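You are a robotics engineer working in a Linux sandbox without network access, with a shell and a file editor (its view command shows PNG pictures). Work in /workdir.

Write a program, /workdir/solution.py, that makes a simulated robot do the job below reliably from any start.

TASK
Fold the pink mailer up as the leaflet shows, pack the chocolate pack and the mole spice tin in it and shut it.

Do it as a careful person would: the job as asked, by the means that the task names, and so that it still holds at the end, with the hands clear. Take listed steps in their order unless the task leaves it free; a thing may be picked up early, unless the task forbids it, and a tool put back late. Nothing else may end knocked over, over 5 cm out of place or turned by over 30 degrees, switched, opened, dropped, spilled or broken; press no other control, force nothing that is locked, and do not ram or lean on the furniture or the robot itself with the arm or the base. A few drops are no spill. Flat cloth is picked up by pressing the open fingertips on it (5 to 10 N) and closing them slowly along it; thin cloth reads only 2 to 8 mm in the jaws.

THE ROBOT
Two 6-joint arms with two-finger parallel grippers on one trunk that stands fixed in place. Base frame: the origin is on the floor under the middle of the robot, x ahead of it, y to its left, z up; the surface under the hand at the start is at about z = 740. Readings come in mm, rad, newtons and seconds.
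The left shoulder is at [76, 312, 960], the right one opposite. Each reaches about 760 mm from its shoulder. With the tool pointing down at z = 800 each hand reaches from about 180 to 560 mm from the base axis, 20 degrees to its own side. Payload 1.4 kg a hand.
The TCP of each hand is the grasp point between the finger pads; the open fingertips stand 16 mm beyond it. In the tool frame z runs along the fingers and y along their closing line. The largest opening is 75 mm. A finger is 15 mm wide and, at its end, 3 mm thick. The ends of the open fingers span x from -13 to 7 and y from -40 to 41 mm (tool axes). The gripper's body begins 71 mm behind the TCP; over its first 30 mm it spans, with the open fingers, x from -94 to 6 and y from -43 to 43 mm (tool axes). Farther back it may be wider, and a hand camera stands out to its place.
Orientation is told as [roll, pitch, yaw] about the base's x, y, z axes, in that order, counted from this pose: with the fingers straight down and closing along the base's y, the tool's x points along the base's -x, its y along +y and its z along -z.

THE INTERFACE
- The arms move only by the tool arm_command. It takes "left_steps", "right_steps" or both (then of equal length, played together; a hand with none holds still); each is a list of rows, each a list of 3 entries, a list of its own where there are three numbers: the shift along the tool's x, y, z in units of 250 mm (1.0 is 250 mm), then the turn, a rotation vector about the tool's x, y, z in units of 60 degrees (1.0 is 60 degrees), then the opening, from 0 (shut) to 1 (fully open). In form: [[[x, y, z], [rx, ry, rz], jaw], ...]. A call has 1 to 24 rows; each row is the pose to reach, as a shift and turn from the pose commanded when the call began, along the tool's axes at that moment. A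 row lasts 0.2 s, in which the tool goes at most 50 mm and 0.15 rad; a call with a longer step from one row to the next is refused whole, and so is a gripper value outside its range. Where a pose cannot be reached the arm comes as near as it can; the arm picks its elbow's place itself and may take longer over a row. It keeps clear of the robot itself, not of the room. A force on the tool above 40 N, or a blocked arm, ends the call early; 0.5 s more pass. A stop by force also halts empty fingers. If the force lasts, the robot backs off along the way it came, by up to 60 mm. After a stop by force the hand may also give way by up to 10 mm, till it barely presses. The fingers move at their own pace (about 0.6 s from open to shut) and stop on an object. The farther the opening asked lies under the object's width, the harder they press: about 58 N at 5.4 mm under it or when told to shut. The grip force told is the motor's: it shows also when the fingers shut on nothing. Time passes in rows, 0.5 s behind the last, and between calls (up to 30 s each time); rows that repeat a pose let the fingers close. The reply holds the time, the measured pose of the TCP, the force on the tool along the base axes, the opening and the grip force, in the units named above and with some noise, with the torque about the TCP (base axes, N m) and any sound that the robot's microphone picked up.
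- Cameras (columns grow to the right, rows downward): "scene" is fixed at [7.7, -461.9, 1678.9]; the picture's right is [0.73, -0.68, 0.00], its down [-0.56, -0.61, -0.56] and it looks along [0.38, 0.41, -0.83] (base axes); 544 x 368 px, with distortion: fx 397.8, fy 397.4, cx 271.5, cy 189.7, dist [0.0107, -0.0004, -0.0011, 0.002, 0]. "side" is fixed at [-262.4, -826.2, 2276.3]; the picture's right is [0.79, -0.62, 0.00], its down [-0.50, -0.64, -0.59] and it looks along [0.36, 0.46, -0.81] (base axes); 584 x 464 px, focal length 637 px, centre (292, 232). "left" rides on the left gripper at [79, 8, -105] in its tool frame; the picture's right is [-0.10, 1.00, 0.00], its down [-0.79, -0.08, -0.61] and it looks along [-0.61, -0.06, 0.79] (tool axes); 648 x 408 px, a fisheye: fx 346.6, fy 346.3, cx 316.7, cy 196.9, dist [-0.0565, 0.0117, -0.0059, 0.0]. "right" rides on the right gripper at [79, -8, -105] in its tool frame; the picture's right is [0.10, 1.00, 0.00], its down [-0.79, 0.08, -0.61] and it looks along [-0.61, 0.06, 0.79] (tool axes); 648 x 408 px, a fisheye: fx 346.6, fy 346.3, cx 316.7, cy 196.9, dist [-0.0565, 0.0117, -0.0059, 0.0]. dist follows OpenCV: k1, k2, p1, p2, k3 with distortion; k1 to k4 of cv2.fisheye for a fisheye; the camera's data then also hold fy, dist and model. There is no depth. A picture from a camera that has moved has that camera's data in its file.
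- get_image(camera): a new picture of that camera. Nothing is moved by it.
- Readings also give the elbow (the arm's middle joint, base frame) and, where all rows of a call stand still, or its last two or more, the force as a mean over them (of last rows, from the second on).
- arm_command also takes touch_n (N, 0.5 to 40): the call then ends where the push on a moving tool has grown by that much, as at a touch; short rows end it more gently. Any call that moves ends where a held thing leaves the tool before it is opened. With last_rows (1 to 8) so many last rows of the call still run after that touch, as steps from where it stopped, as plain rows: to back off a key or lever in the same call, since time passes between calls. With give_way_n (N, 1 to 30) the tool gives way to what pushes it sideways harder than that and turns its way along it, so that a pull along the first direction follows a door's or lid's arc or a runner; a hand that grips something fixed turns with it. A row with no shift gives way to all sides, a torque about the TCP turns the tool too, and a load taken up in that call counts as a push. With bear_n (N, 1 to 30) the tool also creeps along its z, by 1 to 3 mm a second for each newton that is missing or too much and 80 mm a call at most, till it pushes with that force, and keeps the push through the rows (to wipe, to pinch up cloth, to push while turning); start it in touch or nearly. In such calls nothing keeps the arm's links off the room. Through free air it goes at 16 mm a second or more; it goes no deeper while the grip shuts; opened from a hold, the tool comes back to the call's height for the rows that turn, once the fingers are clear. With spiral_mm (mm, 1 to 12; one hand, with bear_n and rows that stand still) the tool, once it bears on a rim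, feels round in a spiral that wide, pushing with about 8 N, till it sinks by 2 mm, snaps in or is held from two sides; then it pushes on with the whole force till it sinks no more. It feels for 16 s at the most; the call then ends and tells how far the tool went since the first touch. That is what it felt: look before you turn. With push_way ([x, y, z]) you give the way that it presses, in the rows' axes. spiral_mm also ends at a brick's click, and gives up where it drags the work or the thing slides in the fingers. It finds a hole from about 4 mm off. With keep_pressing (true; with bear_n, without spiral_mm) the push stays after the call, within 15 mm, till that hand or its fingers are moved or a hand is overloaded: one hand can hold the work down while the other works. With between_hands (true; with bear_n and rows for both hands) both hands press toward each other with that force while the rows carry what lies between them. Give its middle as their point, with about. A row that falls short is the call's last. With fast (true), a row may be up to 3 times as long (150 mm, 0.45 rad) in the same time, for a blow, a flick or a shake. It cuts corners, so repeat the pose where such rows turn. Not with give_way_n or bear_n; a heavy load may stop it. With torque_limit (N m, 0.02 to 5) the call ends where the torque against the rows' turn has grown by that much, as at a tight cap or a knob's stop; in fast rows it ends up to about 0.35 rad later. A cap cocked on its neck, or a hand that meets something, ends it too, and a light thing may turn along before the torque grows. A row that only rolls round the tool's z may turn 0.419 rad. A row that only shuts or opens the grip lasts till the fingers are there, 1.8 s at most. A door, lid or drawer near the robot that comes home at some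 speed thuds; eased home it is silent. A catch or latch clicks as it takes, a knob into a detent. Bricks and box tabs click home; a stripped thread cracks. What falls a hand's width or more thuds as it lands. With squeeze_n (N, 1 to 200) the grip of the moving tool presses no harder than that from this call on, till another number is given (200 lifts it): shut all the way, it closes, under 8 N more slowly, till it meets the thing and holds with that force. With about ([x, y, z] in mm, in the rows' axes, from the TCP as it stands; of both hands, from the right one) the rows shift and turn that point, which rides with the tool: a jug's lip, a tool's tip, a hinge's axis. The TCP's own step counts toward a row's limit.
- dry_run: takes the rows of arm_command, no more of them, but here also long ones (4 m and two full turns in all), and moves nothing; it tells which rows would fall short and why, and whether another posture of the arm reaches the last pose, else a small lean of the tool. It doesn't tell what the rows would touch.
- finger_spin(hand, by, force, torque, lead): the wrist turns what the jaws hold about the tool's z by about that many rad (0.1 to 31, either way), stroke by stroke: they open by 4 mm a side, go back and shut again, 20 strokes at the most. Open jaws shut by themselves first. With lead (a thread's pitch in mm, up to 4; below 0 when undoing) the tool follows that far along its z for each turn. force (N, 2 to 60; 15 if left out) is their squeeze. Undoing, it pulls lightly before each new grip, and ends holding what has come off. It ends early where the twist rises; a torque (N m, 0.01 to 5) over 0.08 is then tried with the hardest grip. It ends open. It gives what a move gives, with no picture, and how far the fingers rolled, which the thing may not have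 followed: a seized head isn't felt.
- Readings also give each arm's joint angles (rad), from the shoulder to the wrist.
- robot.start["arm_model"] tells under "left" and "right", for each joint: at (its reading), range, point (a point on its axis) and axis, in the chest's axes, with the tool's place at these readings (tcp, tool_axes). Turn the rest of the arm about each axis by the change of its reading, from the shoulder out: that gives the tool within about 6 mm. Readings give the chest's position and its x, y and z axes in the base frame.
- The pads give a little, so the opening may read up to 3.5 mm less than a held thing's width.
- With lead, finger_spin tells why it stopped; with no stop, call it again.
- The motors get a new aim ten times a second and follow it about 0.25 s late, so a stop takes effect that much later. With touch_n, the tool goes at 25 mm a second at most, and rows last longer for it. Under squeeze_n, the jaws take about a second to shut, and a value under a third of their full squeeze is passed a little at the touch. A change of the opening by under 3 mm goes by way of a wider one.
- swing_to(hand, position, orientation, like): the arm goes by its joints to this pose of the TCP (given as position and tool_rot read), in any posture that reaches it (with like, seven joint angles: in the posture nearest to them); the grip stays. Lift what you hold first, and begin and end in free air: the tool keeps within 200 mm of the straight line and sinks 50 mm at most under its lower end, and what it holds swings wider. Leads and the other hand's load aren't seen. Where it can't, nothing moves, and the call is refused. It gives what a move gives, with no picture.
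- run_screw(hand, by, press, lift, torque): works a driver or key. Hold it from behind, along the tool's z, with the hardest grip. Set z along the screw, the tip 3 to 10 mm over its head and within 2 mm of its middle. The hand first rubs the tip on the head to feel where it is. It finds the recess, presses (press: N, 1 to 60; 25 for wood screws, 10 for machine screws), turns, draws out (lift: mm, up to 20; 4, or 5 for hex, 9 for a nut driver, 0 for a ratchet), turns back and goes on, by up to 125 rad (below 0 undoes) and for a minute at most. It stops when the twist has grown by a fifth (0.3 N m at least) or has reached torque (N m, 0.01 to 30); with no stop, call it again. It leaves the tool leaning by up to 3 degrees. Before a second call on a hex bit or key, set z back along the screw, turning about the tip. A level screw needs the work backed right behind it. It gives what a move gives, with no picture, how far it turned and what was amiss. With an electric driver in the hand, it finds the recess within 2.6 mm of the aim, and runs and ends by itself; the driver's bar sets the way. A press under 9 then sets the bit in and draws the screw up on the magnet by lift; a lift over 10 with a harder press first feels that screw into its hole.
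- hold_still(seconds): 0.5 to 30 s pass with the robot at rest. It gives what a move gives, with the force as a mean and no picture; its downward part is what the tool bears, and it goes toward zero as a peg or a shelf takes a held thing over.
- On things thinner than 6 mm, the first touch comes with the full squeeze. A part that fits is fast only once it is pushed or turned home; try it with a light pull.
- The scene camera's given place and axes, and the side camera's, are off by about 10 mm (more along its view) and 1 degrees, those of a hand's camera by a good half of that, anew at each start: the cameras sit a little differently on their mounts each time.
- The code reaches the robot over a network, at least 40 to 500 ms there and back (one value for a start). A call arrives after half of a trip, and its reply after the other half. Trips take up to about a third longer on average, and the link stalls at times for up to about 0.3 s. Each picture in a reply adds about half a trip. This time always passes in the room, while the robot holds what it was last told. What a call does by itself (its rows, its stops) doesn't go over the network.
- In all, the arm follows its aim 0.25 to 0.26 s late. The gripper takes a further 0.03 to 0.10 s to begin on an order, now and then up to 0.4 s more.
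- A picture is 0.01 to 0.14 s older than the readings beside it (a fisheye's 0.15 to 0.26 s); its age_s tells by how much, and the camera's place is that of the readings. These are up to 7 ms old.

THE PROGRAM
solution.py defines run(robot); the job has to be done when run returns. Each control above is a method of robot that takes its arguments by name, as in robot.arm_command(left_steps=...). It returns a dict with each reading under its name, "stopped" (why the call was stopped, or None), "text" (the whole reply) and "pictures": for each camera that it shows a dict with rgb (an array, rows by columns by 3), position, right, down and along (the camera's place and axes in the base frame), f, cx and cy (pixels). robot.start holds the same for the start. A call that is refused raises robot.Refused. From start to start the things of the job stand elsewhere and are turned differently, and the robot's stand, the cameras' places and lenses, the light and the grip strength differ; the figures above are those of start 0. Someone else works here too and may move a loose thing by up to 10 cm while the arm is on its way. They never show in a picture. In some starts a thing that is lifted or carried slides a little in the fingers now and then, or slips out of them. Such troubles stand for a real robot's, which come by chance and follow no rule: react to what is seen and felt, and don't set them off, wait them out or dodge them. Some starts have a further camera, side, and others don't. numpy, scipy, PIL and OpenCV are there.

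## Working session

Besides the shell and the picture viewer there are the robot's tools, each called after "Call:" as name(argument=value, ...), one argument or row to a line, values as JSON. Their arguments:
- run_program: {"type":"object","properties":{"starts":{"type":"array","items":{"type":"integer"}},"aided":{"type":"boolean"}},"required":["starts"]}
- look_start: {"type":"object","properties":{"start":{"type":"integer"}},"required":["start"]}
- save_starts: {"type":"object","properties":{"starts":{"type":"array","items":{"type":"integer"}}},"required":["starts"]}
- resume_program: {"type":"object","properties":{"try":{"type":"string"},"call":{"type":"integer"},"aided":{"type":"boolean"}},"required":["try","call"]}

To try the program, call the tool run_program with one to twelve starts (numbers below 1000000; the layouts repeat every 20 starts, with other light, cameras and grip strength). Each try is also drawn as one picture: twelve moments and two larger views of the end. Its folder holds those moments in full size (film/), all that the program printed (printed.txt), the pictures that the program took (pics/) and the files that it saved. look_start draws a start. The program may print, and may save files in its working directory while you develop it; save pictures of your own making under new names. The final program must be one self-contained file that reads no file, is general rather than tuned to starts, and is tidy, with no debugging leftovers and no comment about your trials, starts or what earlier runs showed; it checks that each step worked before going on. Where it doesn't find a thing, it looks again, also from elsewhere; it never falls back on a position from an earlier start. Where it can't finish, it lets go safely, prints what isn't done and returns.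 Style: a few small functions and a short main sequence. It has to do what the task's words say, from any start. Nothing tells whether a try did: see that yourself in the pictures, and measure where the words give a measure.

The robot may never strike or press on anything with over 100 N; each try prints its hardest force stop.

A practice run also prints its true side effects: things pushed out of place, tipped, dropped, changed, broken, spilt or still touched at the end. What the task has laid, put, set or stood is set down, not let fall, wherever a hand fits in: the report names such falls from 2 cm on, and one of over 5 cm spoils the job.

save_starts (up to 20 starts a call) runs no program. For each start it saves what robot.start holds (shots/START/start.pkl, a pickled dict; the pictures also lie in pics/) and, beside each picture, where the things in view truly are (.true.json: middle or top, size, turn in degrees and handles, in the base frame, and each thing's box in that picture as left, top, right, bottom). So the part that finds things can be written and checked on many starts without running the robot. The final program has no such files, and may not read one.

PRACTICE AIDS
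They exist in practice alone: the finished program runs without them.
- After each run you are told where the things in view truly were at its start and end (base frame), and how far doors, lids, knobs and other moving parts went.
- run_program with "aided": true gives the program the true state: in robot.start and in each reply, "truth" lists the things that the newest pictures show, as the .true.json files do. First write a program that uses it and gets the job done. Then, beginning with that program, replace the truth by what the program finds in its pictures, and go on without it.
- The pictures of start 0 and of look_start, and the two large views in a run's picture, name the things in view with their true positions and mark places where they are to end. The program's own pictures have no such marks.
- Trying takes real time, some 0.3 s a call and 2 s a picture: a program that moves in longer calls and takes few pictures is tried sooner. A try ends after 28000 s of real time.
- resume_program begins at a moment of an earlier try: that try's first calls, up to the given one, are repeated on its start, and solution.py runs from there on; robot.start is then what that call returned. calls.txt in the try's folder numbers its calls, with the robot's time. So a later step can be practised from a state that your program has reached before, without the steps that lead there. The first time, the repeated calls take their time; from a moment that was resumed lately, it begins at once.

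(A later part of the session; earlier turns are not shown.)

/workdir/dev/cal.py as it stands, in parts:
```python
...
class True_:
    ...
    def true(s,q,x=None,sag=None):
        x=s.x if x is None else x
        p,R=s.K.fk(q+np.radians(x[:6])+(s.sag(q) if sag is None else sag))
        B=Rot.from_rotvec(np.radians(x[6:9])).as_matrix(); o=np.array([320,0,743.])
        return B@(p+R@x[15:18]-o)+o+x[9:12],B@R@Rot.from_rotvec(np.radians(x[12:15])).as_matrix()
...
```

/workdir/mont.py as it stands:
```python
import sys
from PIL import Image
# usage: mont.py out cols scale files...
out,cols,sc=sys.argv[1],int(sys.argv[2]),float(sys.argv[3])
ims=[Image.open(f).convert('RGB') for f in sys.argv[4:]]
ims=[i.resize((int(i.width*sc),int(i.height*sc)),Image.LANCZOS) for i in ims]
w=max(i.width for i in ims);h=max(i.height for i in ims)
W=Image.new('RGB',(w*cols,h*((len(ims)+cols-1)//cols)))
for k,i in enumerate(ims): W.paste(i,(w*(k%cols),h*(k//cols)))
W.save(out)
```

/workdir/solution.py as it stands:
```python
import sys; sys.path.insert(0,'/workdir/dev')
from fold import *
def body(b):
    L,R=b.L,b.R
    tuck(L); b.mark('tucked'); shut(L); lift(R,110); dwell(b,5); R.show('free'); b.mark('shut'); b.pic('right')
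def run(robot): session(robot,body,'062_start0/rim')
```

Call:
resume_program(
  try="062_start0",
  call=314,
  aided=true,
)

```text
start 0: the program ran to its end; ended at 683 s after 15 calls; force stops 0; side effects: none; picture: runs/065_start0/film.png
truly, at the start (base frame, mm): pink mailer middle [318.0, 10.0, 741.0], turned -92.0 degrees; chocolate pack middle [591.0, 195.0, 750.0], turned -7.0 degrees; pink mailer inside top [322.0, 10.0, 743.0], turned -92.0 degrees; mole spice tin middle [509.0, -191.0, 750.0], turned -144.0 degrees; masa trough middle [531.0, -632.0, 752.0], turned -82.0 degrees; pink mailer left inner wall middle [323.0, 199.0, 741.0], turned to -0.0 degrees (shut 90.0, open 0.0); pink mailer right inner wall middle [313.0, -179.0, 741.0], turned to -0.0 degrees (shut 90.0, open 0.0); crank grip middle [705.0, -535.0, 767.0], turned -90.0 degrees; pink mailer left wall top middle [323.0, 165.0, 741.0], turned to -0.0 degrees (shut 90.0, open 0.0); pink mailer right wall top middle [314.0, -145.0, 741.0], turned to -0.0 degrees (shut 90.0, open 0.0); pink mailer left outer wall middle [322.0, 130.0, 741.0], turned to -0.0 degrees (shut 90.0, open 0.0)
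truly, at the end (base frame, mm): pink mailer middle [441.0, 3.0, 741.0], turned -91.0 degrees; chocolate pack middle [604.0, 139.0, 750.0], turned 10.0 degrees; mole spice tin middle [509.0, -191.0, 750.0], turned -144.0 degrees; pink mailer right wall top middle [439.0, -82.0, 804.0], turned to 93.9 degrees (shut 90.0, open 0.0); pink mailer right lid wing middle [441.0, -70.0, 780.0], turned to 99.0 degrees (shut 90.0, open 0.0); pink mailer right outer wall middle [439.0, -85.0, 773.0], turned to 89.6 degrees (shut 90.0, open 0.0); pink mailer right inner wall middle [439.0, -78.0, 773.0], turned to 85.4 degrees (shut 90.0, open 0.0); pink mailer right front ear middle [407.0, -81.0, 773.0], turned to 89.4 degrees (shut 90.0, open 0.0); pink mailer right back ear middle [467.0, -82.0, 771.0], turned to 89.9 degrees (shut 90.0, open 0.0); pink mailer lid middle [441.0, 3.0, 802.0], turned to 91.3 degrees (shut 90.0, open 0.0); pink mailer left wall top middle [442.0, 88.0, 805.0], turned to 82.5 degrees (shut 90.0, open 0.0); pink mailer tuck flap middle [392.0, 4.0, 772.0], turned to 88.2 degrees (shut 90.0, open 0.0); pink mailer front wall middle [386.0, 4.0, 773.0], turned to 84.9 degrees (shut 90.0, open 0.0); pink mailer left front ear middle [410.0, 89.0, 773.0], turned to 89.4 degrees (shut 90.0, open 0.0); pink mailer back wall middle [491.0, 2.0, 773.0], turned to 91.2 degrees (shut 90.0, open 0.0); pink mailer left lid wing middle [443.0, 80.0, 779.0], turned to 90.5 degrees (shut 90.0, open 0.0)
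truly, parts that move: pink mailer left inner wall turns from 90 (shut) to 0 (open) degrees: -0 at the start, -0 to 96.8 on the way, 96.8 at the end; pink mailer right inner wall turns from 90 (shut) to 0 (open) degrees: -0 at the start, -0 to 86.2 on the way, 85.4 at the end; pink mailer left wall top turns from 90 (shut) to 0 (open) degrees: -0 at the start, -0 to 83 on the way, 82.5 at the end; pink mailer right wall top turns from 90 (shut) to 0 (open) degrees: -0 at the start, -0 to 94.2 on the way, 93.9 at the end; pink mailer left outer wall turns from 90 (shut) to 0 (open) degrees: -0 at the start, -0 to -0 on the way, -0 at the end; pink mailer right outer wall turns from 90 (shut) to 0 (open) degrees: 90.4 at the start, 89.6 to 90.4 on the way, 89.6 at the end; pink mailer right front ear turns from 90 (shut) to 0 (open) degrees: 90 at the start, 89.4 to 90.1 on the way, 89.4 at the end; pink mailer right lid wing turns from 90 (shut) to 0 (open) degrees: 99.1 at the start, 99 to 99.1 on the way, 99 at the end
```

```bash
cd /workdir; ./last.sh 1; cat last.sh; cat /tmp/k.py
```

```text
runs/065_start0
(100, 38) l 27.9,5.0,165.4 e 1,2,1 r1 F 7,-0,-0 j75 BW=91 FW=85 LLW=91 LWT=82 lid=8 RBE=90 RFE=90 RIW=85 RLW=99 ROW=90 RWT=94 TF=40 box=0,0,1/-1/t0
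(125, 75) l -16.4,26.7,130.9 e 2,-1,2 r1 F 2,-2,2 j55 LIW=97 lid=34 TF=76
(140, 110) l -19.4,38.5,107.3 e -4,-0,-3 r1 F -1,-3,2 j46 LFE=89 lid=45 TF=116 box=-0,1,1/-1/t0
(156, 106) l -27.7,41.4,87.4 e -5,1,-5 r2 F -2,-2,3 j51 LLW=90 lid=59 TF=114
MARK tucked 319
(162, 70) l -47.7,38.1,78.7 e 2,0,1 r1 F -2,1,3 j59 lid=71 TF=101
(170, 40) l -61.1,37.2,70.0 e 8,-4,6 r3 F -2,1,3 j65 lid=84 TF=94
(181, 0) l -50.6,29.4,66.2 e -3,-4,5 r2 F -4,1,7 j66 lid=92 TF=88
up l -53.3,25.3,84.4 e -0,0,2 r0 F -1,-1,-3 j66 lid=91
off l -52.7,126.8,148.8 e -1,-1,2 r0 F -0,-0,-1 j66 
free r -17.4,85.7,108.0 e 2,-0,0 r1 F 7,-2,-1 j0 RFE=89
MARK shut 328
#!/bin/bash
# prints the newest run's log; with a number, makes a montage of its last pictures
cd /workdir; d=$(ls -d runs/* | tail -1); echo $d; cat $d/out.txt; rm -f /tmp/m.png
if [ -n "$1" ]; then f=$(ls $d/pics/*.png 2>/dev/null | tail -$1); [ -z "$f" ] && f=$(ls $d/film/*.png | tail -1); python3 mont.py /tmp/m.png ${2:-2} ${3:-1} $f; fi
import sys; sys.path.insert(0,'/workdir/dev'); sys.path.insert(0,'/workdir')
import mock,solution,re
st=re.search(r"body,'(.*?)'",open('/workdir/solution.py').read()).group(1)
mock.check(solution.body,st,*map(float,sys.argv[1:]))
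```

View /workdir/runs/065_start0/film.png

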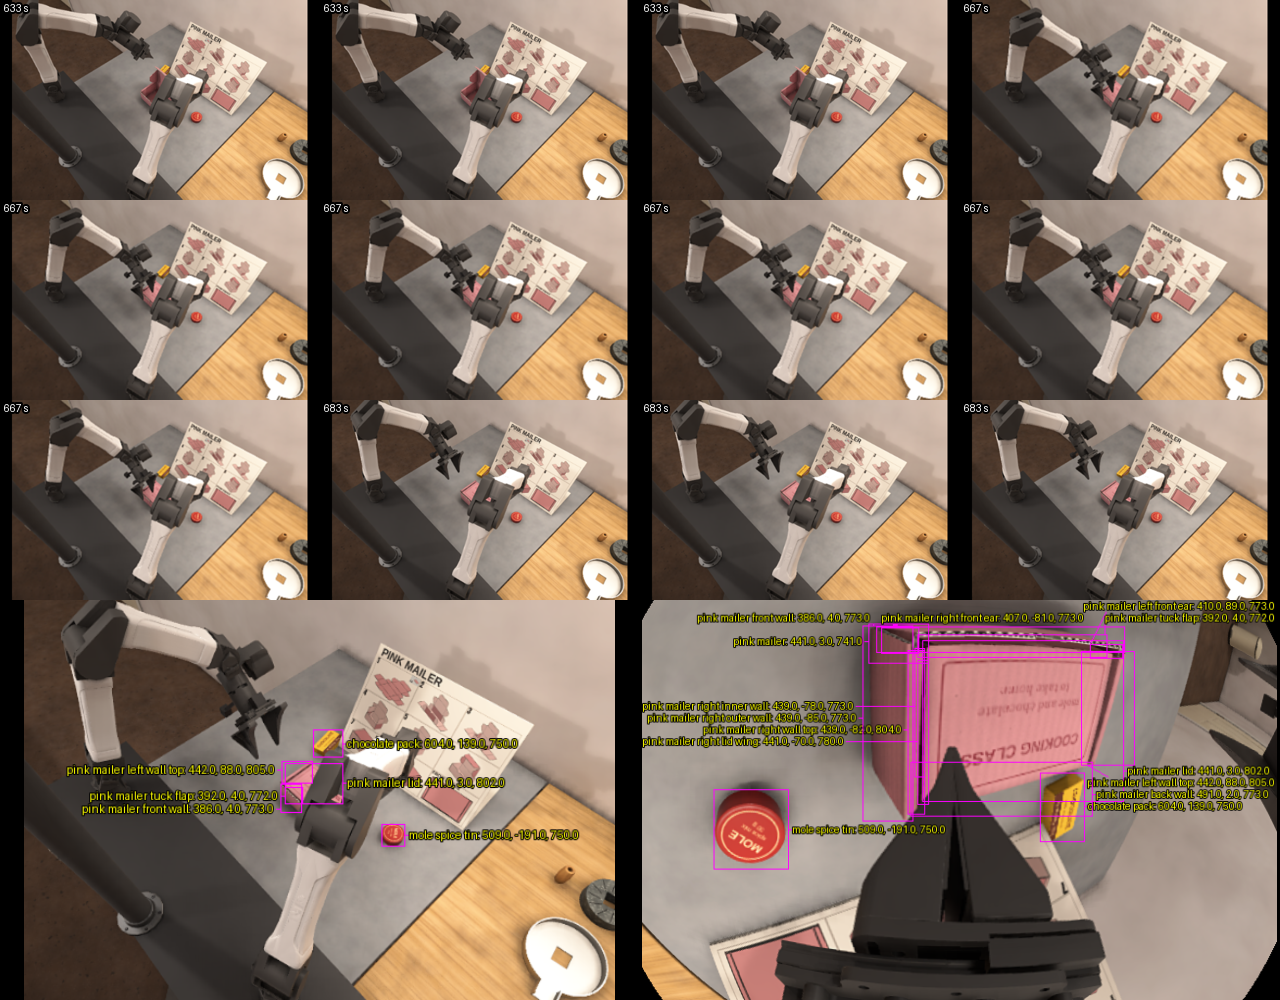

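```bash
cd /workdir; cat dev/kin.py; echo ------; cat dev/vis.py; echo ------; cat dev/cal.py; echo ------; cat runs/005_start0/solution.py; echo ------; tail -12 dev/geo.py
```

```text
from geo import *
IDX=[0,1,3,4,5,6]
def rotm(a,t):
    x,y,z=a; c,s=np.cos(t),np.sin(t); C=1-c
    return np.array([[c+x*x*C,x*y*C-z*s,x*z*C+y*s],[y*x*C+z*s,c+y*y*C,y*z*C-x*s],[z*x*C-y*s,z*y*C+x*s,c+z*z*C]])
def ortho(R):
    u,_,vt=np.linalg.svd(R); return u@vt
class Kin:
    def __init__(s,start,h):
        m=start['arm_model'][h]; c=np.array(start['chest position'])
        s.q0=np.array(m['at'])[IDX]; s.rng=np.array(m['range'])[IDX]
        s.pt=np.array(m['point'])[IDX]+c; a=np.array(m['axis'])[IDX]; s.ax=a/np.linalg.norm(a,axis=1,keepdims=True)
        s.p0=np.array(m['tcp'])+c; s.R0=ortho(np.array(m['tool_axes']).T)
    def fk(s,q,full=False):
        R=np.eye(3); t=np.zeros(3); P=[];A=[];F=[]
        for i in range(6):
            P.append(R@s.pt[i]+t); A.append(R@s.ax[i])
            Ri=rotm(s.ax[i],q[i]-s.q0[i]); t=t+R@(s.pt[i]-Ri@s.pt[i]); R=R@Ri; F.append((R,t))
        p=R@s.p0+t
        return (p,R@s.R0,np.array(P),np.array(A),F) if full else (p,R@s.R0)
    def jac(s,q):
        p,R,P,A,_=s.fk(q,True)
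        return p,R,np.vstack([np.cross(A,p-P).T,A.T])
    def ik(s,p,R,q=None,it=40):
        q=(s.q0 if q is None else q).copy()
        for _ in range(it):
            pp,RR,J=s.jac(q)
            e=np.r_[(p-pp)/200,Rot.from_matrix(R@RR.T).as_rotvec()]
            if np.abs(e).max()<1e-4: break
            J[:3]/=200
            d=np.linalg.solve(J.T@J+1e-4*np.eye(6),J.T@e)
            q+=d*min(1,.4/np.abs(d).max())
        return q,np.abs(e).max()<1e-3
    def margin(s,q): return np.minimum(q-s.rng[:,0],s.rng[:,1]-q)
------
from kin import *
from scipy.ndimage import map_coordinates
from scipy.optimize import least_squares
# straight outline pieces, left half (v>0); pink lies to the right-hand side when walking from a to b with u up, v left
SEG=[((-113.5,14),(-113.5,84)),((-111,88),(-109,110)),((-108,113),(-98,128)),((-94,130),(-60,130)),
 ((-51.5,134),(-51.5,149)),((-48,161),(-45,217)),((-43,219.5),(-14,219.5)),((14,219.5),(43,219.5)),((45,217),(48,161)),((51.5,149),(51.5,134)),
 ((60,130),(94,130)),((98,128),(108,113)),((128,104),(154,128)),((160,130),(185,130)),((189,127),(204,84)),((218,73),(248,73)),((270,52),(270,0))]
def outline_pts(seg=SEG,step=6):
    P=[];T=[];I=[]
    for k,(a,b) in enumerate(seg):
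        a=np.array(a,float);b=np.array(b,float); L=np.linalg.norm(b-a); n=max(2,int(L/step)+1)
        for s in (1,-1):
            for t in np.linspace(0,1,n):
                P.append((a+(b-a)*t)*[1,s]); d=(b-a)/L; T.append(np.array([-d[1],d[0]])*[1,s]); I.append(k)
    return np.array(P),np.array(T),np.array(I)   # point, outward normal
def pinkness(rgb):
    f=rgb.astype(np.float32); return f[...,0]-f[...,1]
def edge_search(img,uv,n,rad,mask=None):
    s=np.arange(-rad-3,rad+3.01,.5); X=uv[:,None]+n[:,None]*s[None,:,None]
    v=map_coordinates(img,[X[...,1],X[...,0]],order=1,cval=np.nan)
    g=v[:,:-4]-v[:,4:]; sc=s[2:-2]; g=g[:,2:-2]; sc=sc[2:-2]
    bad=np.isnan(g).any(1); g=np.nan_to_num(g)
    if mask is not None: bad|=(map_coordinates(mask,[X[...,1],X[...,0]],order=0,cval=1)>0).any(1)
    k=np.clip(g.argmax(1),1,len(sc)-2); i=np.arange(len(k))
    a,b,c=g[i,k-1],g[i,k],g[i,k+1]
    off=sc[k]+.5*np.clip(.5*(a-c)/np.minimum(a-2*b+c,-1e-6),-1,1)
    return off,np.where(bad,0,b)
def darkmask(rgb):
    m=(cv2.GaussianBlur(rgb.max(2),(0,0),1)<85).astype(np.uint8)
    return cv2.dilate(cv2.morphologyEx(m,cv2.MORPH_OPEN,np.ones((7,7))),np.ones((5,5)))
def fitcam(p,R,c,P,N,rads=(25,12,6,3,3),z=0):
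    # R,c: camera axes / position in blank frame
    img=cv2.GaussianBlur(pinkness(p['rgb']),(0,0),.7); mask=darkmask(p['rgb'])
    X=np.c_[P,np.full(len(P),z)]; XN=np.c_[P+N,X[:,2]]; XT=np.c_[P+N[:,::-1]*[1,-1],X[:,2]]
    for rad in rads:
        uv=proj_c(p,(X-c)@R); t=proj_c(p,(XT-c)@R)-uv; n=t[:,::-1]*[1,-1]; n/=np.linalg.norm(n,axis=1,keepdims=True)
        n*=np.sign(((proj_c(p,(XN-c)@R)-uv)*n).sum(1))[:,None]
        off,st=edge_search(img,uv,n,rad,mask); ok=st>18
        tgt=uv+n*off[:,None]
        def res(x):
            R2=Rot.from_rotvec(x[:3]/200).as_matrix()@R
            return np.r_[((proj_c(p,(X[ok]-c-x[3:])@R2)-tgt[ok])*n[ok]).sum(1),x*.01]
        r=least_squares(res,np.zeros(6),loss='cauchy',f_scale=max(.5,rad/6))
        R=Rot.from_rotvec(r.x[:3]/200).as_matrix()@R; c=c+r.x[3:]
    # residual in mm on the plane
    d=ray_c(p,tgt)@R.T; Q=c+d*((z-c[2])/d[:,2])[:,None]
    return R,c,ok,((Q[:,:2]-P)*N).sum(1),np.median(np.abs(r.fun[:-6]))
------
from vis import *
from bot import seedq
SEG=[((-113.8,14),(-113.8,82)),((-111.6,89),(-110.3,103)),((-106.9,112.6),(-97.8,128.3)),((-94,131.9),(-60,131.9)),
 ((-52.8,135),(-52.8,149)),((-48.4,162),(-45.6,216)),((-43,218.5),(-14,218.5)),((14,218.5),(43,218.5)),((45.8,216),(48.6,162)),((53,149),(53,135)),
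 ((60,132.1),(94,132.1)),((98.7,128.6),(107.7,112.9)),((129.3,107),(141,118)),((143,119.8),(155,128.4)),((161,130.9),(186,130.9)),((189.9,127.5),(205.2,84.4)),((219,72.5),(248,72.5)),((271.3,48),(271.3,3))]
OP,ON,_=outline_pts(SEG)
ZS=np.r_[np.arange(12,-11,-2.),np.arange(-18,-49,-3.)]
TH=np.where(ZS>-13,2.27+(12-ZS)*.166,8.68+(-18-ZS)*.404); SL=np.where(ZS>-13,.165,.384)
def finger_pts(op):
    P=[];N=[]
    for s in (1,-1):
        for z,t,sl in zip(ZS,TH,SL):
            P.append([7,s*(op/2+t),z]); N.append([0,s*np.cos(sl),np.sin(sl)])
        for k in range(4): P.append([7,s*(op/2+.8),15]); N.append([0,0,1])
    return np.array(P),np.array(N)
def fit_mount(shots,R0,c0):
    R,c=R0,c0
    for rad in (22,12,5,4):
        obs=[]
        for p,op in shots:
            img=-cv2.GaussianBlur(p['rgb'][...,0].astype(np.float32),(0,0),.6)
            P,N=finger_pts(op); T=np.cross(N,[1,0,0])
            uv=proj_c(p,(P-c)@R); t=proj_c(p,(P+T-c)@R)-uv; n=t[:,::-1]*[1,-1]; n/=np.linalg.norm(n,axis=1,keepdims=True)
            n*=np.sign(((proj_c(p,(P+N-c)@R)-uv)*n).sum(1))[:,None]
            off,st=edge_search(img,uv,n,rad); obs.append((P,uv+n*off[:,None],n,st>20))
        def un(x): return Rot.from_rotvec(np.radians(x[:3])).as_matrix()@R0,c0+x[3:]
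        def res(x):
            R2,c2=un(x)
            return np.concatenate([(((proj_c(p,(P-c2)@R2)-tg)*n).sum(1))[ok] for P,tg,n,ok in obs])
        s=max(.5,rad/8)
        def rob(x):
            e=res(x); return np.r_[np.sign(e)*s*np.sqrt(np.log1p((e/s)**2)),x*[1,3,1,.05,.05,.05]]
        r=least_squares(rob,np.zeros(6) if rad==22 else r.x); R,c=un(r.x)
    return R,c,np.median(np.abs(res(r.x)))
SAG=np.radians([0,.05,0,.75,.6,0])
class True_:
    """maps read poses to true ones"""
    def __init__(s,K,mount): s.K=K; s.nom=mount; s.mount=mount; s.x=np.zeros(18); s.data=[]
    def sag(s,q):
        p,R,Pp,A,F=s.K.fk(q,True)
        ms=np.array([1.5,1,.45,.4,.7]); C=np.array([(Pp[1]+Pp[2])/2,(Pp[2]+Pp[3])/2,Pp[4],Pp[5],p-R[:,2]*110-R[:,0]*44])
        t=np.zeros(6)
        for j in range(1,6):
            m=(ms[j-1:,None]*(C[j-1:]-Pp[j])).sum(0); t[j]=9.81e-3*(-m[1]*A[j][0]+m[0]*A[j][1])
        return SAG*t
    def true(s,q,x=None,sag=None):
        x=s.x if x is None else x
        p,R=s.K.fk(q+np.radians(x[:6])+(s.sag(q) if sag is None else sag))
        B=Rot.from_rotvec(np.radians(x[6:9])).as_matrix(); o=np.array([320,0,743.])
        return B@(p+R@x[15:18]-o)+o+x[9:12],B@R@Rot.from_rotvec(np.radians(x[12:15])).as_matrix()
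    def read(s,p,R,q):
        x=s.x; B=Rot.from_rotvec(np.radians(x[6:9])).as_matrix(); o=np.array([320,0,743.])
        R=B.T@R@Rot.from_rotvec(np.radians(x[12:15])).as_matrix().T; p=B.T@(p-o-x[9:12])+o-R@x[15:18]
        q,ok=s.K.ik(p,R,q+np.radians(x[:6])); q=q-np.radians(x[:6]); q=q-s.sag(q)
        return (*s.K.fk(q),q,ok)
    def q_of(s,pic,q):
        R=camR(pic)@s.nom[0].T; return s.K.ik(np.array(pic['position'])-R@s.nom[1],R,q)[0]
    def cam(s,q):
        p,R=s.true(q); return R@s.mount[0],p+R@s.mount[1]
    def add(s,q,Rc,c,w=1):
        s.data.append((q,s.sag(q),Rc,c,w))
    def fit(s):
        def res(x):
            o=[]
            for q,sg,Rc,c,w in s.data:
                p,R=s.true(q,x,sg); Rt=Rc@s.mount[0].T
                o+=[w*(p-(c-Rt@s.mount[1])),w*2*np.degrees(Rot.from_matrix(R@Rt.T).as_rotvec())]
            return np.r_[np.concatenate(o),x*np.repeat([.3,.25,.35,.06,.5,.2],3)]
        r=least_squares(res,s.x); s.x=r.x
        return r.fun[:-18].reshape(-1,6)
def nominal_mount(S,h):
    p=S['pictures'][h]; pt,Rt=np.array(S[h+'_position']),Rof(S[h+'_tool_rot'])
    return Rt.T@camR(p),Rt.T@(p['position']-pt)
------
import sys; sys.path.insert(0,'/workdir/dev')
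from bot import *
def run(robot):
    pickle.dump(robot.start,open("start.pkl","wb"))
    b=Bot(robot)
    for h,s in (('left',1),('right',-1)):
        for p,rpy in [((400,60*s,930),(0,-5,0)),((340,40*s,900),(0,10,0)),((330,100*s,880),(-15*s,0,-80*s)),((430,20*s,860),(0,0,0)),((400,0,850),(-30*s,0,-30*s)),((300,-60*s,830),(-20*s,-10,-60*s)),((280,100*s,830),(0,0,40*s)),((330,160*s,830),(-45*s,0,0)),((300,0,820),(0,-30,0)),((340,140*s,820),(0,25,0)),((300,40*s,800),(0,0,0))]:
            b.go(h,p,Rdeg(*rpy)); b.pic(h)
        for j in (.66,.33,0):
            b.go(h,p,None,j); b.pic(h)
        b.go(h,(300,400*s,900),Rdeg(0,0,0),1)
    b.save()
------
    if p.get('model')=='fisheye':
        d=np.hypot(a,b)+1e-12; t=d.copy()
        for _ in range(12):
            t2=t*t; t=d/(1+t2*(k[0]+t2*(k[1]+t2*(k[2]+t2*k[3]))))
        s=np.sin(t)/d
        return np.stack([a*s,b*s,np.cos(t)],-1)
    x,y=a,b
    if k is not None:
        for _ in range(6):
            r2=x*x+y*y; s=1+r2*(k[0]+r2*(k[1]+r2*k[4]))
            x,y=(a-2*k[2]*x*y-k[3]*(r2+2*x*x))/s,(b-k[2]*(r2+2*y*y)-2*k[3]*x*y)/s
    v=np.stack([x,y,np.ones_like(x)],-1); return v/np.linalg.norm(v,axis=-1,keepdims=True)
```

```bash
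cd /workdir; cat dev/clear.py; echo ------; cat dev/mock.py; for r in 028 031 033 037 038 040 047 054; do echo "--- $r"; cat runs/${r}_start0/solution.py | grep -v '^import\|^from'; done
```

```text
"""rough clearance checker (box frame, left-hand numbers)"""
from bot4 import *
from scipy.spatial import ConvexHull
U,V,Z=np.eye(3)
def fill(poly,step=4):
    poly=np.array(poly,float); out=[]
    for a,b in zip(poly,np.roll(poly,-1,0)): out+=list(np.linspace(a,b,int(np.linalg.norm(b-a)/2.5)+2))
    lo,hi=poly.min(0),poly.max(0)
    out+=[(x,y) for x in np.arange(lo[0],hi[0],step) for y in np.arange(lo[1],hi[1],step) if cv2.pointPolygonTest(poly.astype(np.float32),(x,y),False)>0]
    P=np.array(out); return np.r_[np.c_[P,np.zeros(len(P))],np.c_[P,np.full(len(P),3)]]
rect=lambda a,b,c,d:[(a,c),(b,c),(b,d),(a,d)]
ear=[(54.5,85),(112,85),(110,107),(96,132),(56,132)]
PAN={'base':(None,None,None,rect(-51.5,51.5,-88,88)),'FW':('base',(-51.5,0),V,rect(-113.7,-51.5,-85,85)),'BW':('base',(51.5,0),-V,rect(51.5,114.7,-85,85)),
 'lid':('BW',(114.7,0),-V,rect(114.7,214.3,-77,77)),'flap':('lid',(214.3,0),-V,[(214.3,-72.4),(250,-72.4),(271,-52),(271,52),(250,72.4),(214.3,72.4)])}
for n,s in (('L',1),('R',-1)):
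    m=lambda P,k=1:[(k*u,s*v) for u,v in P]
    PAN[n+'FE']=('FW',(0,85*s),U*s,m(ear,-1)); PAN[n+'BE']=('BW',(0,85*s),U*s,m(ear))
    PAN[n+'LW']=('lid',(0,76.7*s),U*s,m([(206,77),(188,131),(159,131),(141,118),(129,107),(120,92),(117,77)]))
    PAN[n+'OW']=('base',(0,88.2*s),U*s,m(rect(-52.8,52.8,88.2,151.3))); PAN[n+'WT']=(n+'OW',(0,151.3*s),U*s,m(rect(-50,50,151.3,158.1)))
    PAN[n+'IW']=(n+'WT',(0,158.1*s),U*s,m([(-48.5,158.1),(48.5,158.1),(45.6,218.5),(-45.6,218.5)]))
PTS={k:fill(v[3]) for k,v in PAN.items()}
def xf(n,ang):
    par,at,ax,_=PAN[n]
    if par is None: return np.eye(3),np.zeros(3)
    R,t=xf(par,ang); r=rotm(ax,np.radians(ang.get(n,0))); o=A(*at,1.5); return R@r,R@(o-r@o)+t
def panels(ang): return {n:PTS[n]@xf(n,ang)[0].T+xf(n,ang)[1] for n in PAN}
def bx(x0,x1,y0,y1,z0,z1): return [(x,y,z) for x in (x0,x1) for y in (y0,y1) for z in (z0,z1)]
def parts(j):
    sec=lambda z,x0,t,s:[(x,s*(j/2+y),z) for x in (x0,7) for y in (0,t)]
    P={}
    for s,n in ((1,'+'),(-1,'-')):
        P['tip'+n]=sec(17,-8,2.5,s)+sec(-13,-22,6.3,s); P['fing'+n]=sec(-13,-22,6.3,s)+sec(-53,-62,23,s)+sec(-69,-66,23,s)
    P['rack']=bx(-66,6,-43,43,-71,-58); P['rail']=bx(-94,6,-43,43,-101,-71); P['motor']=bx(-76,-12,-32,32,-200,-101)
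    P['cam']=bx(62,100,-26,26,-125,-90); P['stalk']=bx(0,80,-8,8,-125,-105)
    return {k:np.array(v,float) for k,v in P.items()}
def tool(p,R,j,finger=0): return p-R@(TIP+[0,finger*j/2,0]),R,j
def sd(Vs,X):
    E=ConvexHull(Vs).equations; return (X@E[:,:3].T+E[:,3]).max(1).min()
def gaps(t,ang,lim=8,skip=(),other=None):
    p,R,j=t; P=panels(ang); out=[]
    if other is not None:
        po,Ro,jo=other
        for k,v in parts(jo).items():
            w=np.random.default_rng(0).dirichlet(np.ones(len(v))*.15,300)@v; P['O'+k]=(np.r_[v,w]@Ro.T+po)*[1,-1,1]
    for k,v in parts(j).items():
        W=v@R.T+p; z=W[:,2].min()
        if z<lim and not k.startswith('tip'): out.append((z,k,'table'))
        for n,X in P.items():
            if n in skip: continue
            d=sd(W,X)
            if d<lim: out.append((d,k,n))
    return ' '.join(f'{k}/{n}:{d:.0f}' for d,k,n in sorted(out))
def body_gap(t,x0=340):
    p,R,j=t; W=np.r_[[(79,0,-105)],[(x,y,z) for x in (-94,6) for y in (-43,43) for z in (-71,-101)],[(-44,0,-190)]]@R.T+p
    return np.maximum(W[:,0]+x0-175,W[:,2]-122).min()
TL=pickle.load(open('/workdir/dev/cal0.pkl','rb'))['left']
from bot import seedq
def reach(t,x0=340):
    p,R,j=t; best=None
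    for q0 in ([-.6,1.,1.,.5,0,0],None):
        q,ok=TL.K.ik(p+[x0,0,740],R,TL.K.q0.copy() if q0 is None else None,80)
        if ok: return np.degrees(TL.K.margin(q)).round().astype(int)
    return 'no'
------
"""kinematic stand-in for the robot: checks reach, row length and the body limit"""
from bot4 import *
class Mock:
    class Refused(Exception): pass
    def __init__(s,state=None,start=0):
        s.start=pickle.load(open(f'/workdir/shots/{start}/start.pkl','rb')); s.K={h:Kin(s.start,h) for h in H}; s.last=dict(s.start); s.last.pop('pictures'); s.last['text']=''; s.last['stopped']=None
        s.cmd={h:(np.array(s.start[h+'_position']),Rof(s.start[h+'_tool_rot'])) for h in H}; s.q={h:s.K[h].q0.copy() for h in H}; s.rows=0; s.worst={}
        if state:
            st=pickle.load(open('/workdir/runs/'+state+'.state','rb'))
            for h,v in zip(H,st['hands']): s.put(h,*v[0],v[1],first=True)
            s.start={**s.start,**s.last}
    def put(s,h,p,R,j,first=False):
        s.cmd[h]=(p,R); q,ok=s.K[h].ik(p,R,s.q[h],100 if first else 40); s.q[h]=q
        m=np.degrees(s.K[h].margin(q)); W=np.r_[[(79,0,-105)],[(x,y,z) for x in (-94,6) for y in (-43,43) for z in (-71,-101)]]@R.T+p
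        s.worst[h]=np.minimum(s.worst.get(h,999),np.r_[m,np.maximum(W[:,0]-190,W[:,2]-862).min()])
        qq=np.zeros(7); qq[IDX]=q
        s.last.update({h+'_position':p.tolist(),h+'_tool_rot':Rot.from_matrix(R@D).as_euler('xyz').tolist(),h+'_joint angles':qq.tolist(),h+'_opening':j})
    def arm_command(s,**kw):
        for h in H:
            p0,R0=s.cmd[h]
            for d,r,j in kw.get(h+'_steps',[]):
                p,R=p0+R0@np.array(d)*250,R0@Rot.from_rotvec(np.array(r)*np.pi/3).as_matrix()
                if np.linalg.norm(p-s.cmd[h][0])>50 or Rot.from_matrix(R.T@s.cmd[h][1]).magnitude()>.15: raise s.Refused('row too long')
                s.put(h,p,R,j*75)
        s.rows+=max(len(kw.get(h+'_steps',[])) for h in H)+3
        return dict(s.last)
    def hold_still(s,seconds): s.rows+=seconds*5; return dict(s.last)
    def get_image(s,camera): return {**s.last,'pictures':s.start['pictures']}
    def report(s,tag): print(tag,'t=%.0f'%(s.rows/5),{h[0]:v.round().astype(int).tolist() for h,v in s.worst.items()}); s.worst={}
def check(body,state,x=None):
    os.chdir('/tmp'); m=Mock(state)
    def wrapped(b):
        b.mark=m.report
        if x is not None: b.cb=A(x,0,740); b.Rb=np.eye(3); b.truth['pink mailer']=dict(centre=[x,0,741],yaw=-90)
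        body(b)
    session(m,wrapped,state); m.report('end'); l=open('/tmp/out.txt').read().strip().split('\n')[-1]
    if 'Error' in l or 'Refused' in l: print(l)
--- 028
def body(b):
    L,R=b.L,b.R
    press(R,0,5,ori(-90,20,-90),25); R.show('hold')
    Rs=ori(0,60,-90)
    L.go(A(80,150,70),Rs,75)
    scoop(L,A(82,85,1.5),47,Rs,42)
    L.via([A(85,135,30),A(85,146,20)],step=6); L.show('off'); b.mark('ear')
    Rs=Rz(10)@ori(0,68,-90); d=Rz(10)@-V; p=A(94,72,3.2)
    L.via([(p-70*d+5*Z,Rs,75)],step=6); L.settle(p-67*d+.3*Z,tol=(2,2,.5)); L.show('low'); L.via([p-23*d],step=8); L.go(p,step=4); L.show('in')
    c=Crease((51.5,75,1.5),U,Z,11)
    swing(L,c,42,2,0,5,25,step=4); swing(L,c,42,2,0,25,40,step=4); swing(L,c,42,2,0,40,55,step=4); R.show(); b.pic('left')
    swing(L,c,42,2,25,55,15)
    L.via([(L.aim()[0]-75*d+15*Z,None,None,O),A(100,160,40)],step=20); L.show('out')
    L.finger=0; L.go(A(125,160,40),Rz(10)@ori(0,66,-90),0)
    lift(R,30); press(R,0,143,ori(0,38,-90),22); R.show('hold'); b.mark('back1')
    L.via([A(120,150,24),A(137,62,18)],step=20); L.show('under'); b.pic('left')
    c=Crease((51.5,62,1.5),U,Z,11)
    for a0,a1 in ((16,50),(50,80),(80,110),(110,125),(125,135)): swing(L,c,88,7,25,a0,a1)
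    b.pic('scene')
    swing(L,c,88,7,90,135,72,step=12); L.show('off'); b.pic('left')
def run(robot): session(robot,body,'017_start0/flat')
--- 031
def body(b):
    L,R=b.L,b.R
    Rs=Rz(10)@ori(0,68,-90); d=Rz(10)@-V; p=A(94,72,3.2)
    L.via([(p-70*d+5*Z,Rs,75)],step=6); L.settle(p-67*d+.3*Z,tol=(2,2,.5)); L.via([p-23*d],step=8); L.go(p,step=4); L.show('in')
    c=Crease((51.5,75,1.5),U,Z,13)
    swing(L,c,42,2,0,5,62,step=4)
    swing(L,c,42,2,28,62,18)
    L.via([(L.aim()[0]-75*d+15*Z,None,None,O),A(100,160,40),A(100,160,80)],step=20); L.show('out')
    p=R.aim()[0]; R.via([(p,None,None,-8*Z),(p+[62,-2,0],None,None,A(5,0,-8))],step=8); R.show('drag')
    lift(R,30); b.true_frame(); b.mark('back0')
    L.finger=0; L.go(A(115,160,50),Rz(10)@ori(0,70,-90),0)
    press(R,-22,-10,ori(-90,51,0),20,top=30); R.show('hold'); b.mark('back1')
    L.via([A(115,150,22),A(128,66,18)],step=20); L.show('under'); b.pic('left')
    c=Crease((51.5,66,1.5),U,Z,12)
    for a0,a1 in ((16,50),(50,80),(80,110),(110,125),(125,138)): swing(L,c,79,6,27,a0,a1,radial=.5)
    R.show(); b.pic('scene')
    swing(L,c,79,6,90,138,72,step=12); L.show('off'); b.pic('left'); b.mark('back2')
def run(robot): session(robot,body,'028_start0/ear')
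--- 033
def rod(hd,ln): return Rz(hd+90)@ori(0,ln,-90)
def body(b):
    L,R=b.L,b.R
    L.finger=0; L.go(A(128,160,50),rod(-78,70),0)
    press(R,-22,-10,ori(-90,51,0),24,top=30); R.show('hold'); b.mark('back1')
    L.via([A(135,150,19),A(149,68,19)],step=20); L.show('under'); b.pic('left')
    c=Crease((51.5,68,1.5),U,Z,12)
    a0=14
    for a1,r,hd,ln in ((45,100,-85,72),(75,97,-95,72),(100,92,-99,70),(125,88,-100,68),(145,85,-100,66)):
        swing(L,c,r,6,24,a0,a1,rod(hd,ln),radial=.3); a0=a1
    R.show(); b.pic('scene')
    swing(L,c,88,6,90,145,72,rod(-95,70),step=12); L.show('off'); b.pic('left'); b.mark('back2')
def run(robot): session(robot,body,'031_start0/back0')
--- 037
def body(b):
    L,R=b.L,b.R
    c=Crease((51.5,68,1.5),U,Z,12)
    swing(L,c,85,6,72,72,144,rod(-100,66),radial=.3,step=10); dwell(b,6); L.show('top')
    swing(L,c,88,6,130,144,66,rod(-95,70),step=12)
    L.via([(A(110,160,110),rod(-80,70),0,O),A(60,220,110)]); lift(R,40); R.via([(A(-20,110,70),ori(-90,30,-90))]); truth_frame(b)
    drag(b,435,0,0); truth_frame(b); b.mark('back3')
    press(R,18,-10,ori(-90,35,-90),25,top=50); R.show('hold')
    scoop(L,A(-78,85,1.5),47,Rz(-8)@ori(0,60,-90),42)
    L.via([(A(-78,150,30),None,None,O)],step=10); L.show('ear'); b.mark('fear')
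    Rs=rod(-62,66); p=A(-97,72,3.2)
    L.via([(p+75*V+8*Z,Rs,75)],step=10); L.settle(p+70*V+.3*Z,tol=(2,2,.5)); L.via([p+25*V],step=8); L.go(p,step=4); L.show('in')
    c=Crease((-51.5,72,1.5),-U,Z,12)
    swing(L,c,46,2,0,4,35,step=4,radial=.3)
    swing(L,c,50,3,0,35,65,step=6,radial=.5); b.pic('scene'); b.mark('f65')
def run(robot): session(robot,body,'033_start0/back2')
--- 038
def body(b):
    L,R=b.L,b.R
    Rs=rod(-62,66); p=A(-99,70,3.2)
    L.via([(p+75*V+8*Z,Rs,75)],step=10); L.settle(p+70*V+.3*Z,tol=(2,2,.5)); L.via([p+25*V],step=8); L.go(p,step=4); L.show('in')
    c=Crease((-51.5,70,1.5),-U,Z,13); a0=4
    for a1,r,off,rad,Rr,j in ((25,48,2,.3,None,75),(50,50,3,.6,None,75),(75,50,5,.6,rod(-60,64),55),(100,50,7,.4,rod(-58,58),35),(125,50,6,.2,rod(-56,52),20),(148,50,4,0,rod(-55,50),10)):
        swing(L,c,r,off,0,a0,a1,Rr,step=5,radial=rad,chunk=3,jaw=j); a0=a1
    R.show(); b.say(L.dq*STIFF); dwell(b,5); b.pic('left')
    L.relax(); swing(L,c,50,8,150,148,70,rod(-60,60),step=10); dwell(b,1); L.show('off'); b.mark('front')
def run(robot): session(robot,body,'037_start0/fear')
--- 040
def body(b):
    L,R=b.L,b.R
    c=Crease((51.5,68,1.5),U,Z,12)
    L.via([(A(60,200,110),rod(-85,70),0,O),A(110,170,100),c.point(55,90,6)])
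    swing(L,c,90,6,72,55,98,rod(-98,70),radial=.3,step=8); dwell(b,2); swing(L,c,90,6,130,98,60,rod(-90,70),step=12); L.show('nudged')
    L.via([(A(110,170,100),rod(-85,70),0,O),A(40,230,90)])
    lift(R,20); press(R,0,25,ori(-90,25,-90),20,top=20)
    fold_ear(L,-1,153); L.go(A(30,190,50),rod(-85,55)); fold_ear(L,1,157); L.go(A(-10,230,60)); b.mark('lears')
    scoop_side(L); b.pic('left'); dwell(b,2)
    L.via([L.aim()[0]+45*V-15*Z,A(-25,240,50)]); L.show('off'); b.mark('lscoop')
def run(robot): session(robot,body,'039_start0/lears')
--- 047
def body(b):
    L,R=b.L,b.R
    truth_frame(b)
    c=Crease((51.5,68,1.5),U,Z,12)
    swing(L,c,85,6,72,72,130,rod(-100,66),radial=.3,step=10,chunk=3)
    R.via([(None,None,None,O),R.aim()[0]+[0,0,10],A(-12,130,12),A(0,200,20),A(0,230,60)],step=25); L.show('alone')
    swing(L,c,82,6,72,130,160,rod(-98,62),radial=0,step=5,chunk=2,share=0); L.go(None); L.trim(); L.go(None); dwell(b,5); L.show('top')
    L.relax(); swing(L,c,88,6,170,160,75,rod(-95,70),step=12,share=0)
    L.via([(A(100,160,110),rod(-80,70),0,O),A(60,220,110)]); L.show('off'); R.via([(A(-20,200,70),ori(-90,30,-90))]); truth_frame(b); b.mark('back')
    drag(b,435,0,1); truth_frame(b); b.mark('back3')
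    press(R,18,-10,Ry(-6)@ori(-90,35,-90),25,top=50); R.show('hold')
    front_wall(b); lift(R,30); dwell(b,1); L.show('free'); truth_frame(b); b.mark('front')
def run(robot): session(robot,body,'033_start0/back2')
--- 054
def body(b):
    L,R=b.L,b.R
    R.via([(None,None,None,O),R.aim()[0]+8*Z,A(-25,50,80),A(-30,200,110)]); truth_frame(b)
    press(L,-5,25,HOLD,20,top=85); L.show('hold')
    fold_ear(R,-1,152); R.via([A(0,190,50)]); fold_ear(R,1,152); b.mark('rears')
    scoop_side(R); R.via([(A(-25,235,50),None,None,O),A(-25,250,100)],step=20); b.mark('rscoop')
    roll3(R); b.mark('rside')
def run(robot): session(robot,body,'053_start0/pressed')
```

```bash
cd /workdir; python3 mont.py /tmp/m.png 4 0.6 $(for i in 0 1 2 3 4 5 6 7 8 9 10 11 12 13 14 15 16 17 18 19; do ls shots/$i/pics/*scene.png; done); for r in runs/0[2-6]*; do n=$(ls $r/pics/*.png 2>/dev/null | wc -l); [ $n -gt 0 ] && echo -n "$(basename $r):$n "; done; python3 - <<'E'
import json,glob
for i in range(20):
    T={}
    for f in glob.glob(f'/workdir/shots/{i}/pics/*.true.json'):
        d=json.load(open(f)); d=d if isinstance(d,list) else d.get('things',d)
        for t in d: T[t['name']]=t
    g=lambda n:(T[n]['centre'][:2],T[n]['yaw']) if n in T else None
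    print(i,g('pink mailer'),g('chocolate pack'),g('mole spice tin'),[(n,T[n]['centre'][:2]) for n in T if 'mailer' not in n and n not in('chocolate pack','mole spice tin') and 'centre' in T[n]][:6])
E
```

```text
022_start0:1 023_start0:4 024_start0:2 025_start0:4 026_start0:4 027_start0:4 028_start0:4 031_start0:3 033_start0:3 034_start0:3 035_start0:1 036_start0:1 037_start0:2 038_start0:1 039_start0:2 040_start0:2 042_start0:2 043_start0:1 044_start0:3 046_start0:1 047_start0:1 048_start0:2 049_start0:2 050_start0:2 060_start0:1 064_start0:2 065_start0:1 0 ([318.0, 10.0], -92.0) ([591.0, 195.0], -7.0) ([509.0, -191.0], -144.0) [('masa trough', [531.0, -632.0]), ('crank grip', [705.0, -535.0])]
1 ([354.0, 82.0], -93.0) ([542.0, 261.0], -45.0) ([488.0, -272.0], 60.0) []
2 ([336.0, 191.0], -114.0) ([547.0, 422.0], -157.0) ([462.0, -102.0], -119.0) []
3 ([392.0, -38.0], -129.0) ([357.0, 235.0], 42.0) ([637.0, -273.0], -164.0) []
4 ([348.0, -1.0], -100.0) ([493.0, 284.0], 46.0) ([489.0, -240.0], -161.0) []
5 ([377.0, 174.0], -125.0) ([672.0, 305.0], 140.0) ([556.0, -166.0], 67.0) [('masa trough', [581.0, -582.0])]
6 ([286.0, 159.0], -81.0) ([521.0, 312.0], -81.0) ([430.0, -193.0], 107.0) []
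7 ([296.0, 87.0], -78.0) ([460.0, 300.0], 25.0) ([625.0, -255.0], -150.0) []
8 ([275.0, 62.0], -75.0) ([454.0, 324.0], -133.0) ([499.0, -179.0], 165.0) []
9 ([298.0, -34.0], -62.0) ([520.0, 227.0], -29.0) ([571.0, -192.0], -75.0) [('masa trough', [531.0, -632.0])]
10 ([401.0, 97.0], -104.0) ([565.0, 362.0], 110.0) ([466.0, -138.0], -64.0) [('masa trough', [631.0, -582.0])]
11 ([322.0, 80.0], -65.0) ([463.0, 318.0], -155.0) ([417.0, -225.0], 126.0) []
12 ([298.0, 223.0], -63.0) ([496.0, 452.0], 172.0) ([416.0, -69.0], 97.0) []
13 ([328.0, -140.0], -74.0) ([453.0, 203.0], 58.0) ([558.0, -345.0], -70.0) []
14 ([340.0, 68.0], -91.0) ([599.0, 174.0], -7.0) ([492.0, -245.0], 40.0) [('masa trough', [581.0, -682.0])]
15 ([270.0, -3.0], -54.0) ([471.0, 317.0], 20.0) ([342.0, -289.0], -33.0) []
16 ([317.0, 11.0], -82.0) ([565.0, 230.0], 110.0) ([509.0, -176.0], 52.0) [('masa trough', [581.0, -682.0])]
17 ([377.0, 90.0], -78.0) ([558.0, 370.0], -118.0) ([464.0, -211.0], 14.0) [('masa trough', [581.0, -582.0]), ('crank grip', [755.0, -485.0])]
18 ([309.0, 75.0], -103.0) ([464.0, 222.0], -88.0) ([475.0, -247.0], -95.0) []
19 ([359.0, 41.0], -100.0) ([512.0, 325.0], 13.0) ([571.0, -147.0], -39.0) [('masa trough', [581.0, -582.0])]
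```

View /tmp/m.png

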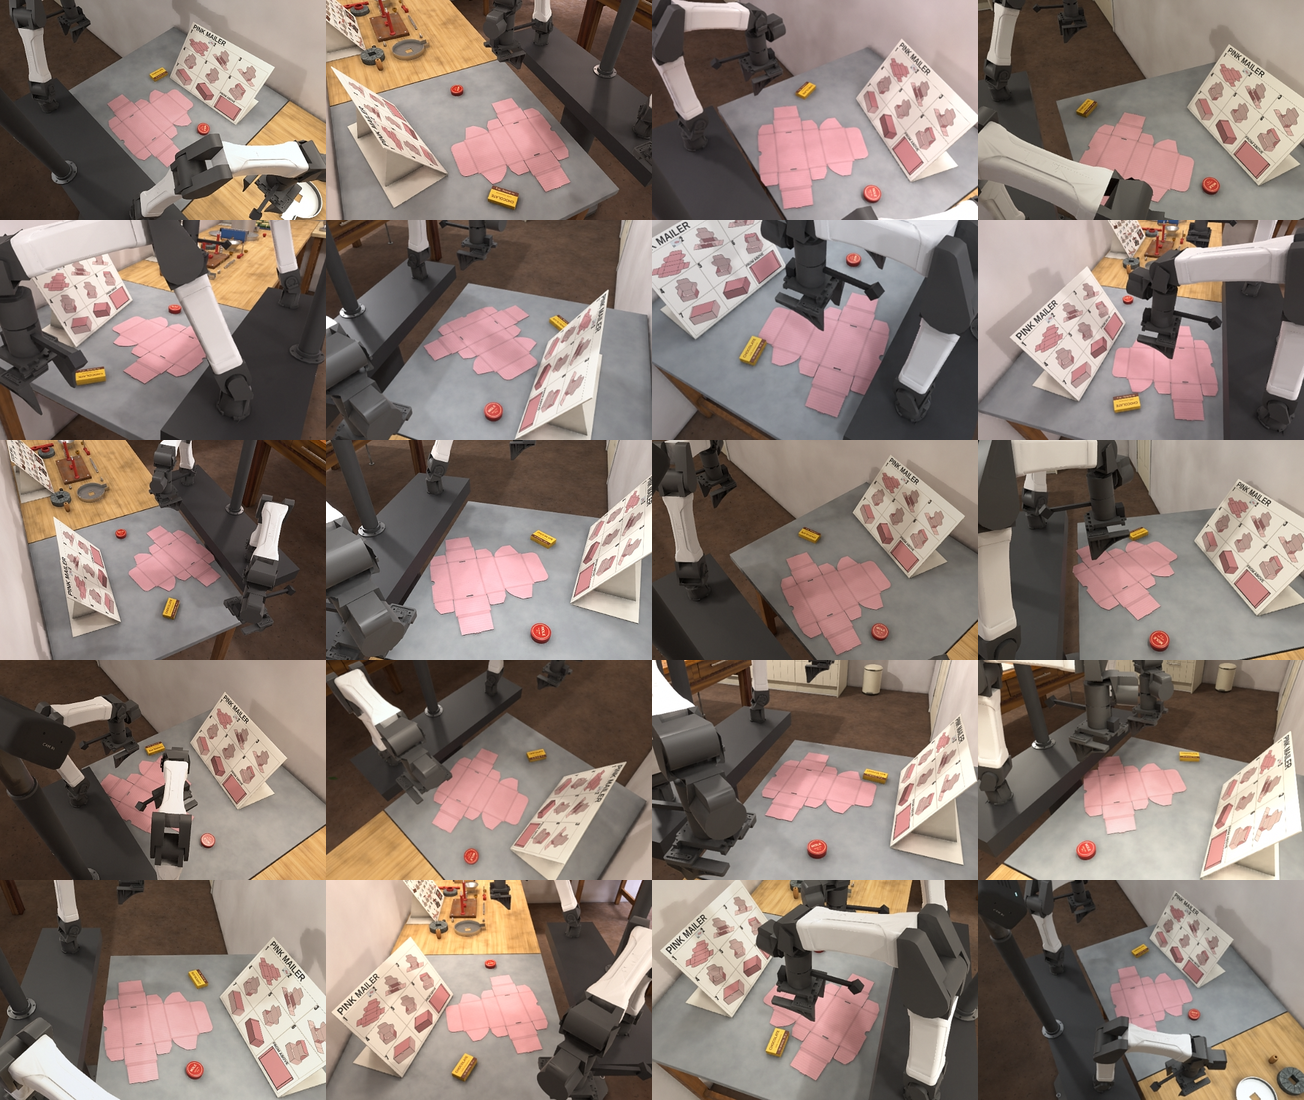

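```bash
cd /workdir; python3 mont.py /tmp/m.png 3 0.7 $(ls runs/0{33,38,40,42,44,48,49,50,60,64,65}_start0/pics/*{left,right}.png 2>/dev/null | head -12); python3 - <<'E'
import pickle,numpy as np
for i in (0,1,2,12,13):
    S=pickle.load(open(f'/workdir/shots/{i}/start.pkl','rb'))
    print(i,S['left_position'],S['left_tool_rot'],S['right_position'],S['chest position'],list(S['pictures']),S['arm_model']['left']['point'][0],S['left_opening'])
print(np.degrees(S['arm_model']['left']['range']).round())
E
```

```text
0 [325.2, 532.0, 952.4] [0.009, -0.002, 0.004] [331.3, -520.1, 952.7] [-0.1, -0.0, 960.0] ['scene', 'right', 'left', 'side'] [60.0, 300.0, -40.9] 75.3
1 [242.0, 483.5, 997.6] [0.009, 0.0, 0.005] [312.4, -117.3, 952.3] [0.1, 0.2, 960.0] ['scene', 'right', 'left', 'side'] [60.0, 300.0, -40.9] 74.8
2 [289.7, 355.4, 951.7] [0.005, 0.0, -0.005] [309.4, -369.0, 949.5] [0.1, 0.0, 960.1] ['scene', 'right', 'left', 'side'] [60.0, 300.0, -40.9] 75.1
12 [236.7, 347.4, 951.5] [0.005, 0.002, -0.007] [268.8, 47.9, 952.4] [0.0, 0.1, 959.9] ['scene', 'right', 'left', 'side'] [60.0, 300.0, -40.9] 74.9
13 [296.1, 401.5, 973.3] [0.009, 0.005, 0.005] [327.6, -312.5, 1019.2] [0.0, -0.1, 960.1] ['scene', 'right', 'left', 'side'] [60.0, 300.0, -40.9] 74.7
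[[-148.  173.]
 [ -88.  118.]
 [   0.    0.]
 [   2.  175.]
 [ -88.   88.]
 [   2.  178.]
 [-118.  118.]]
```

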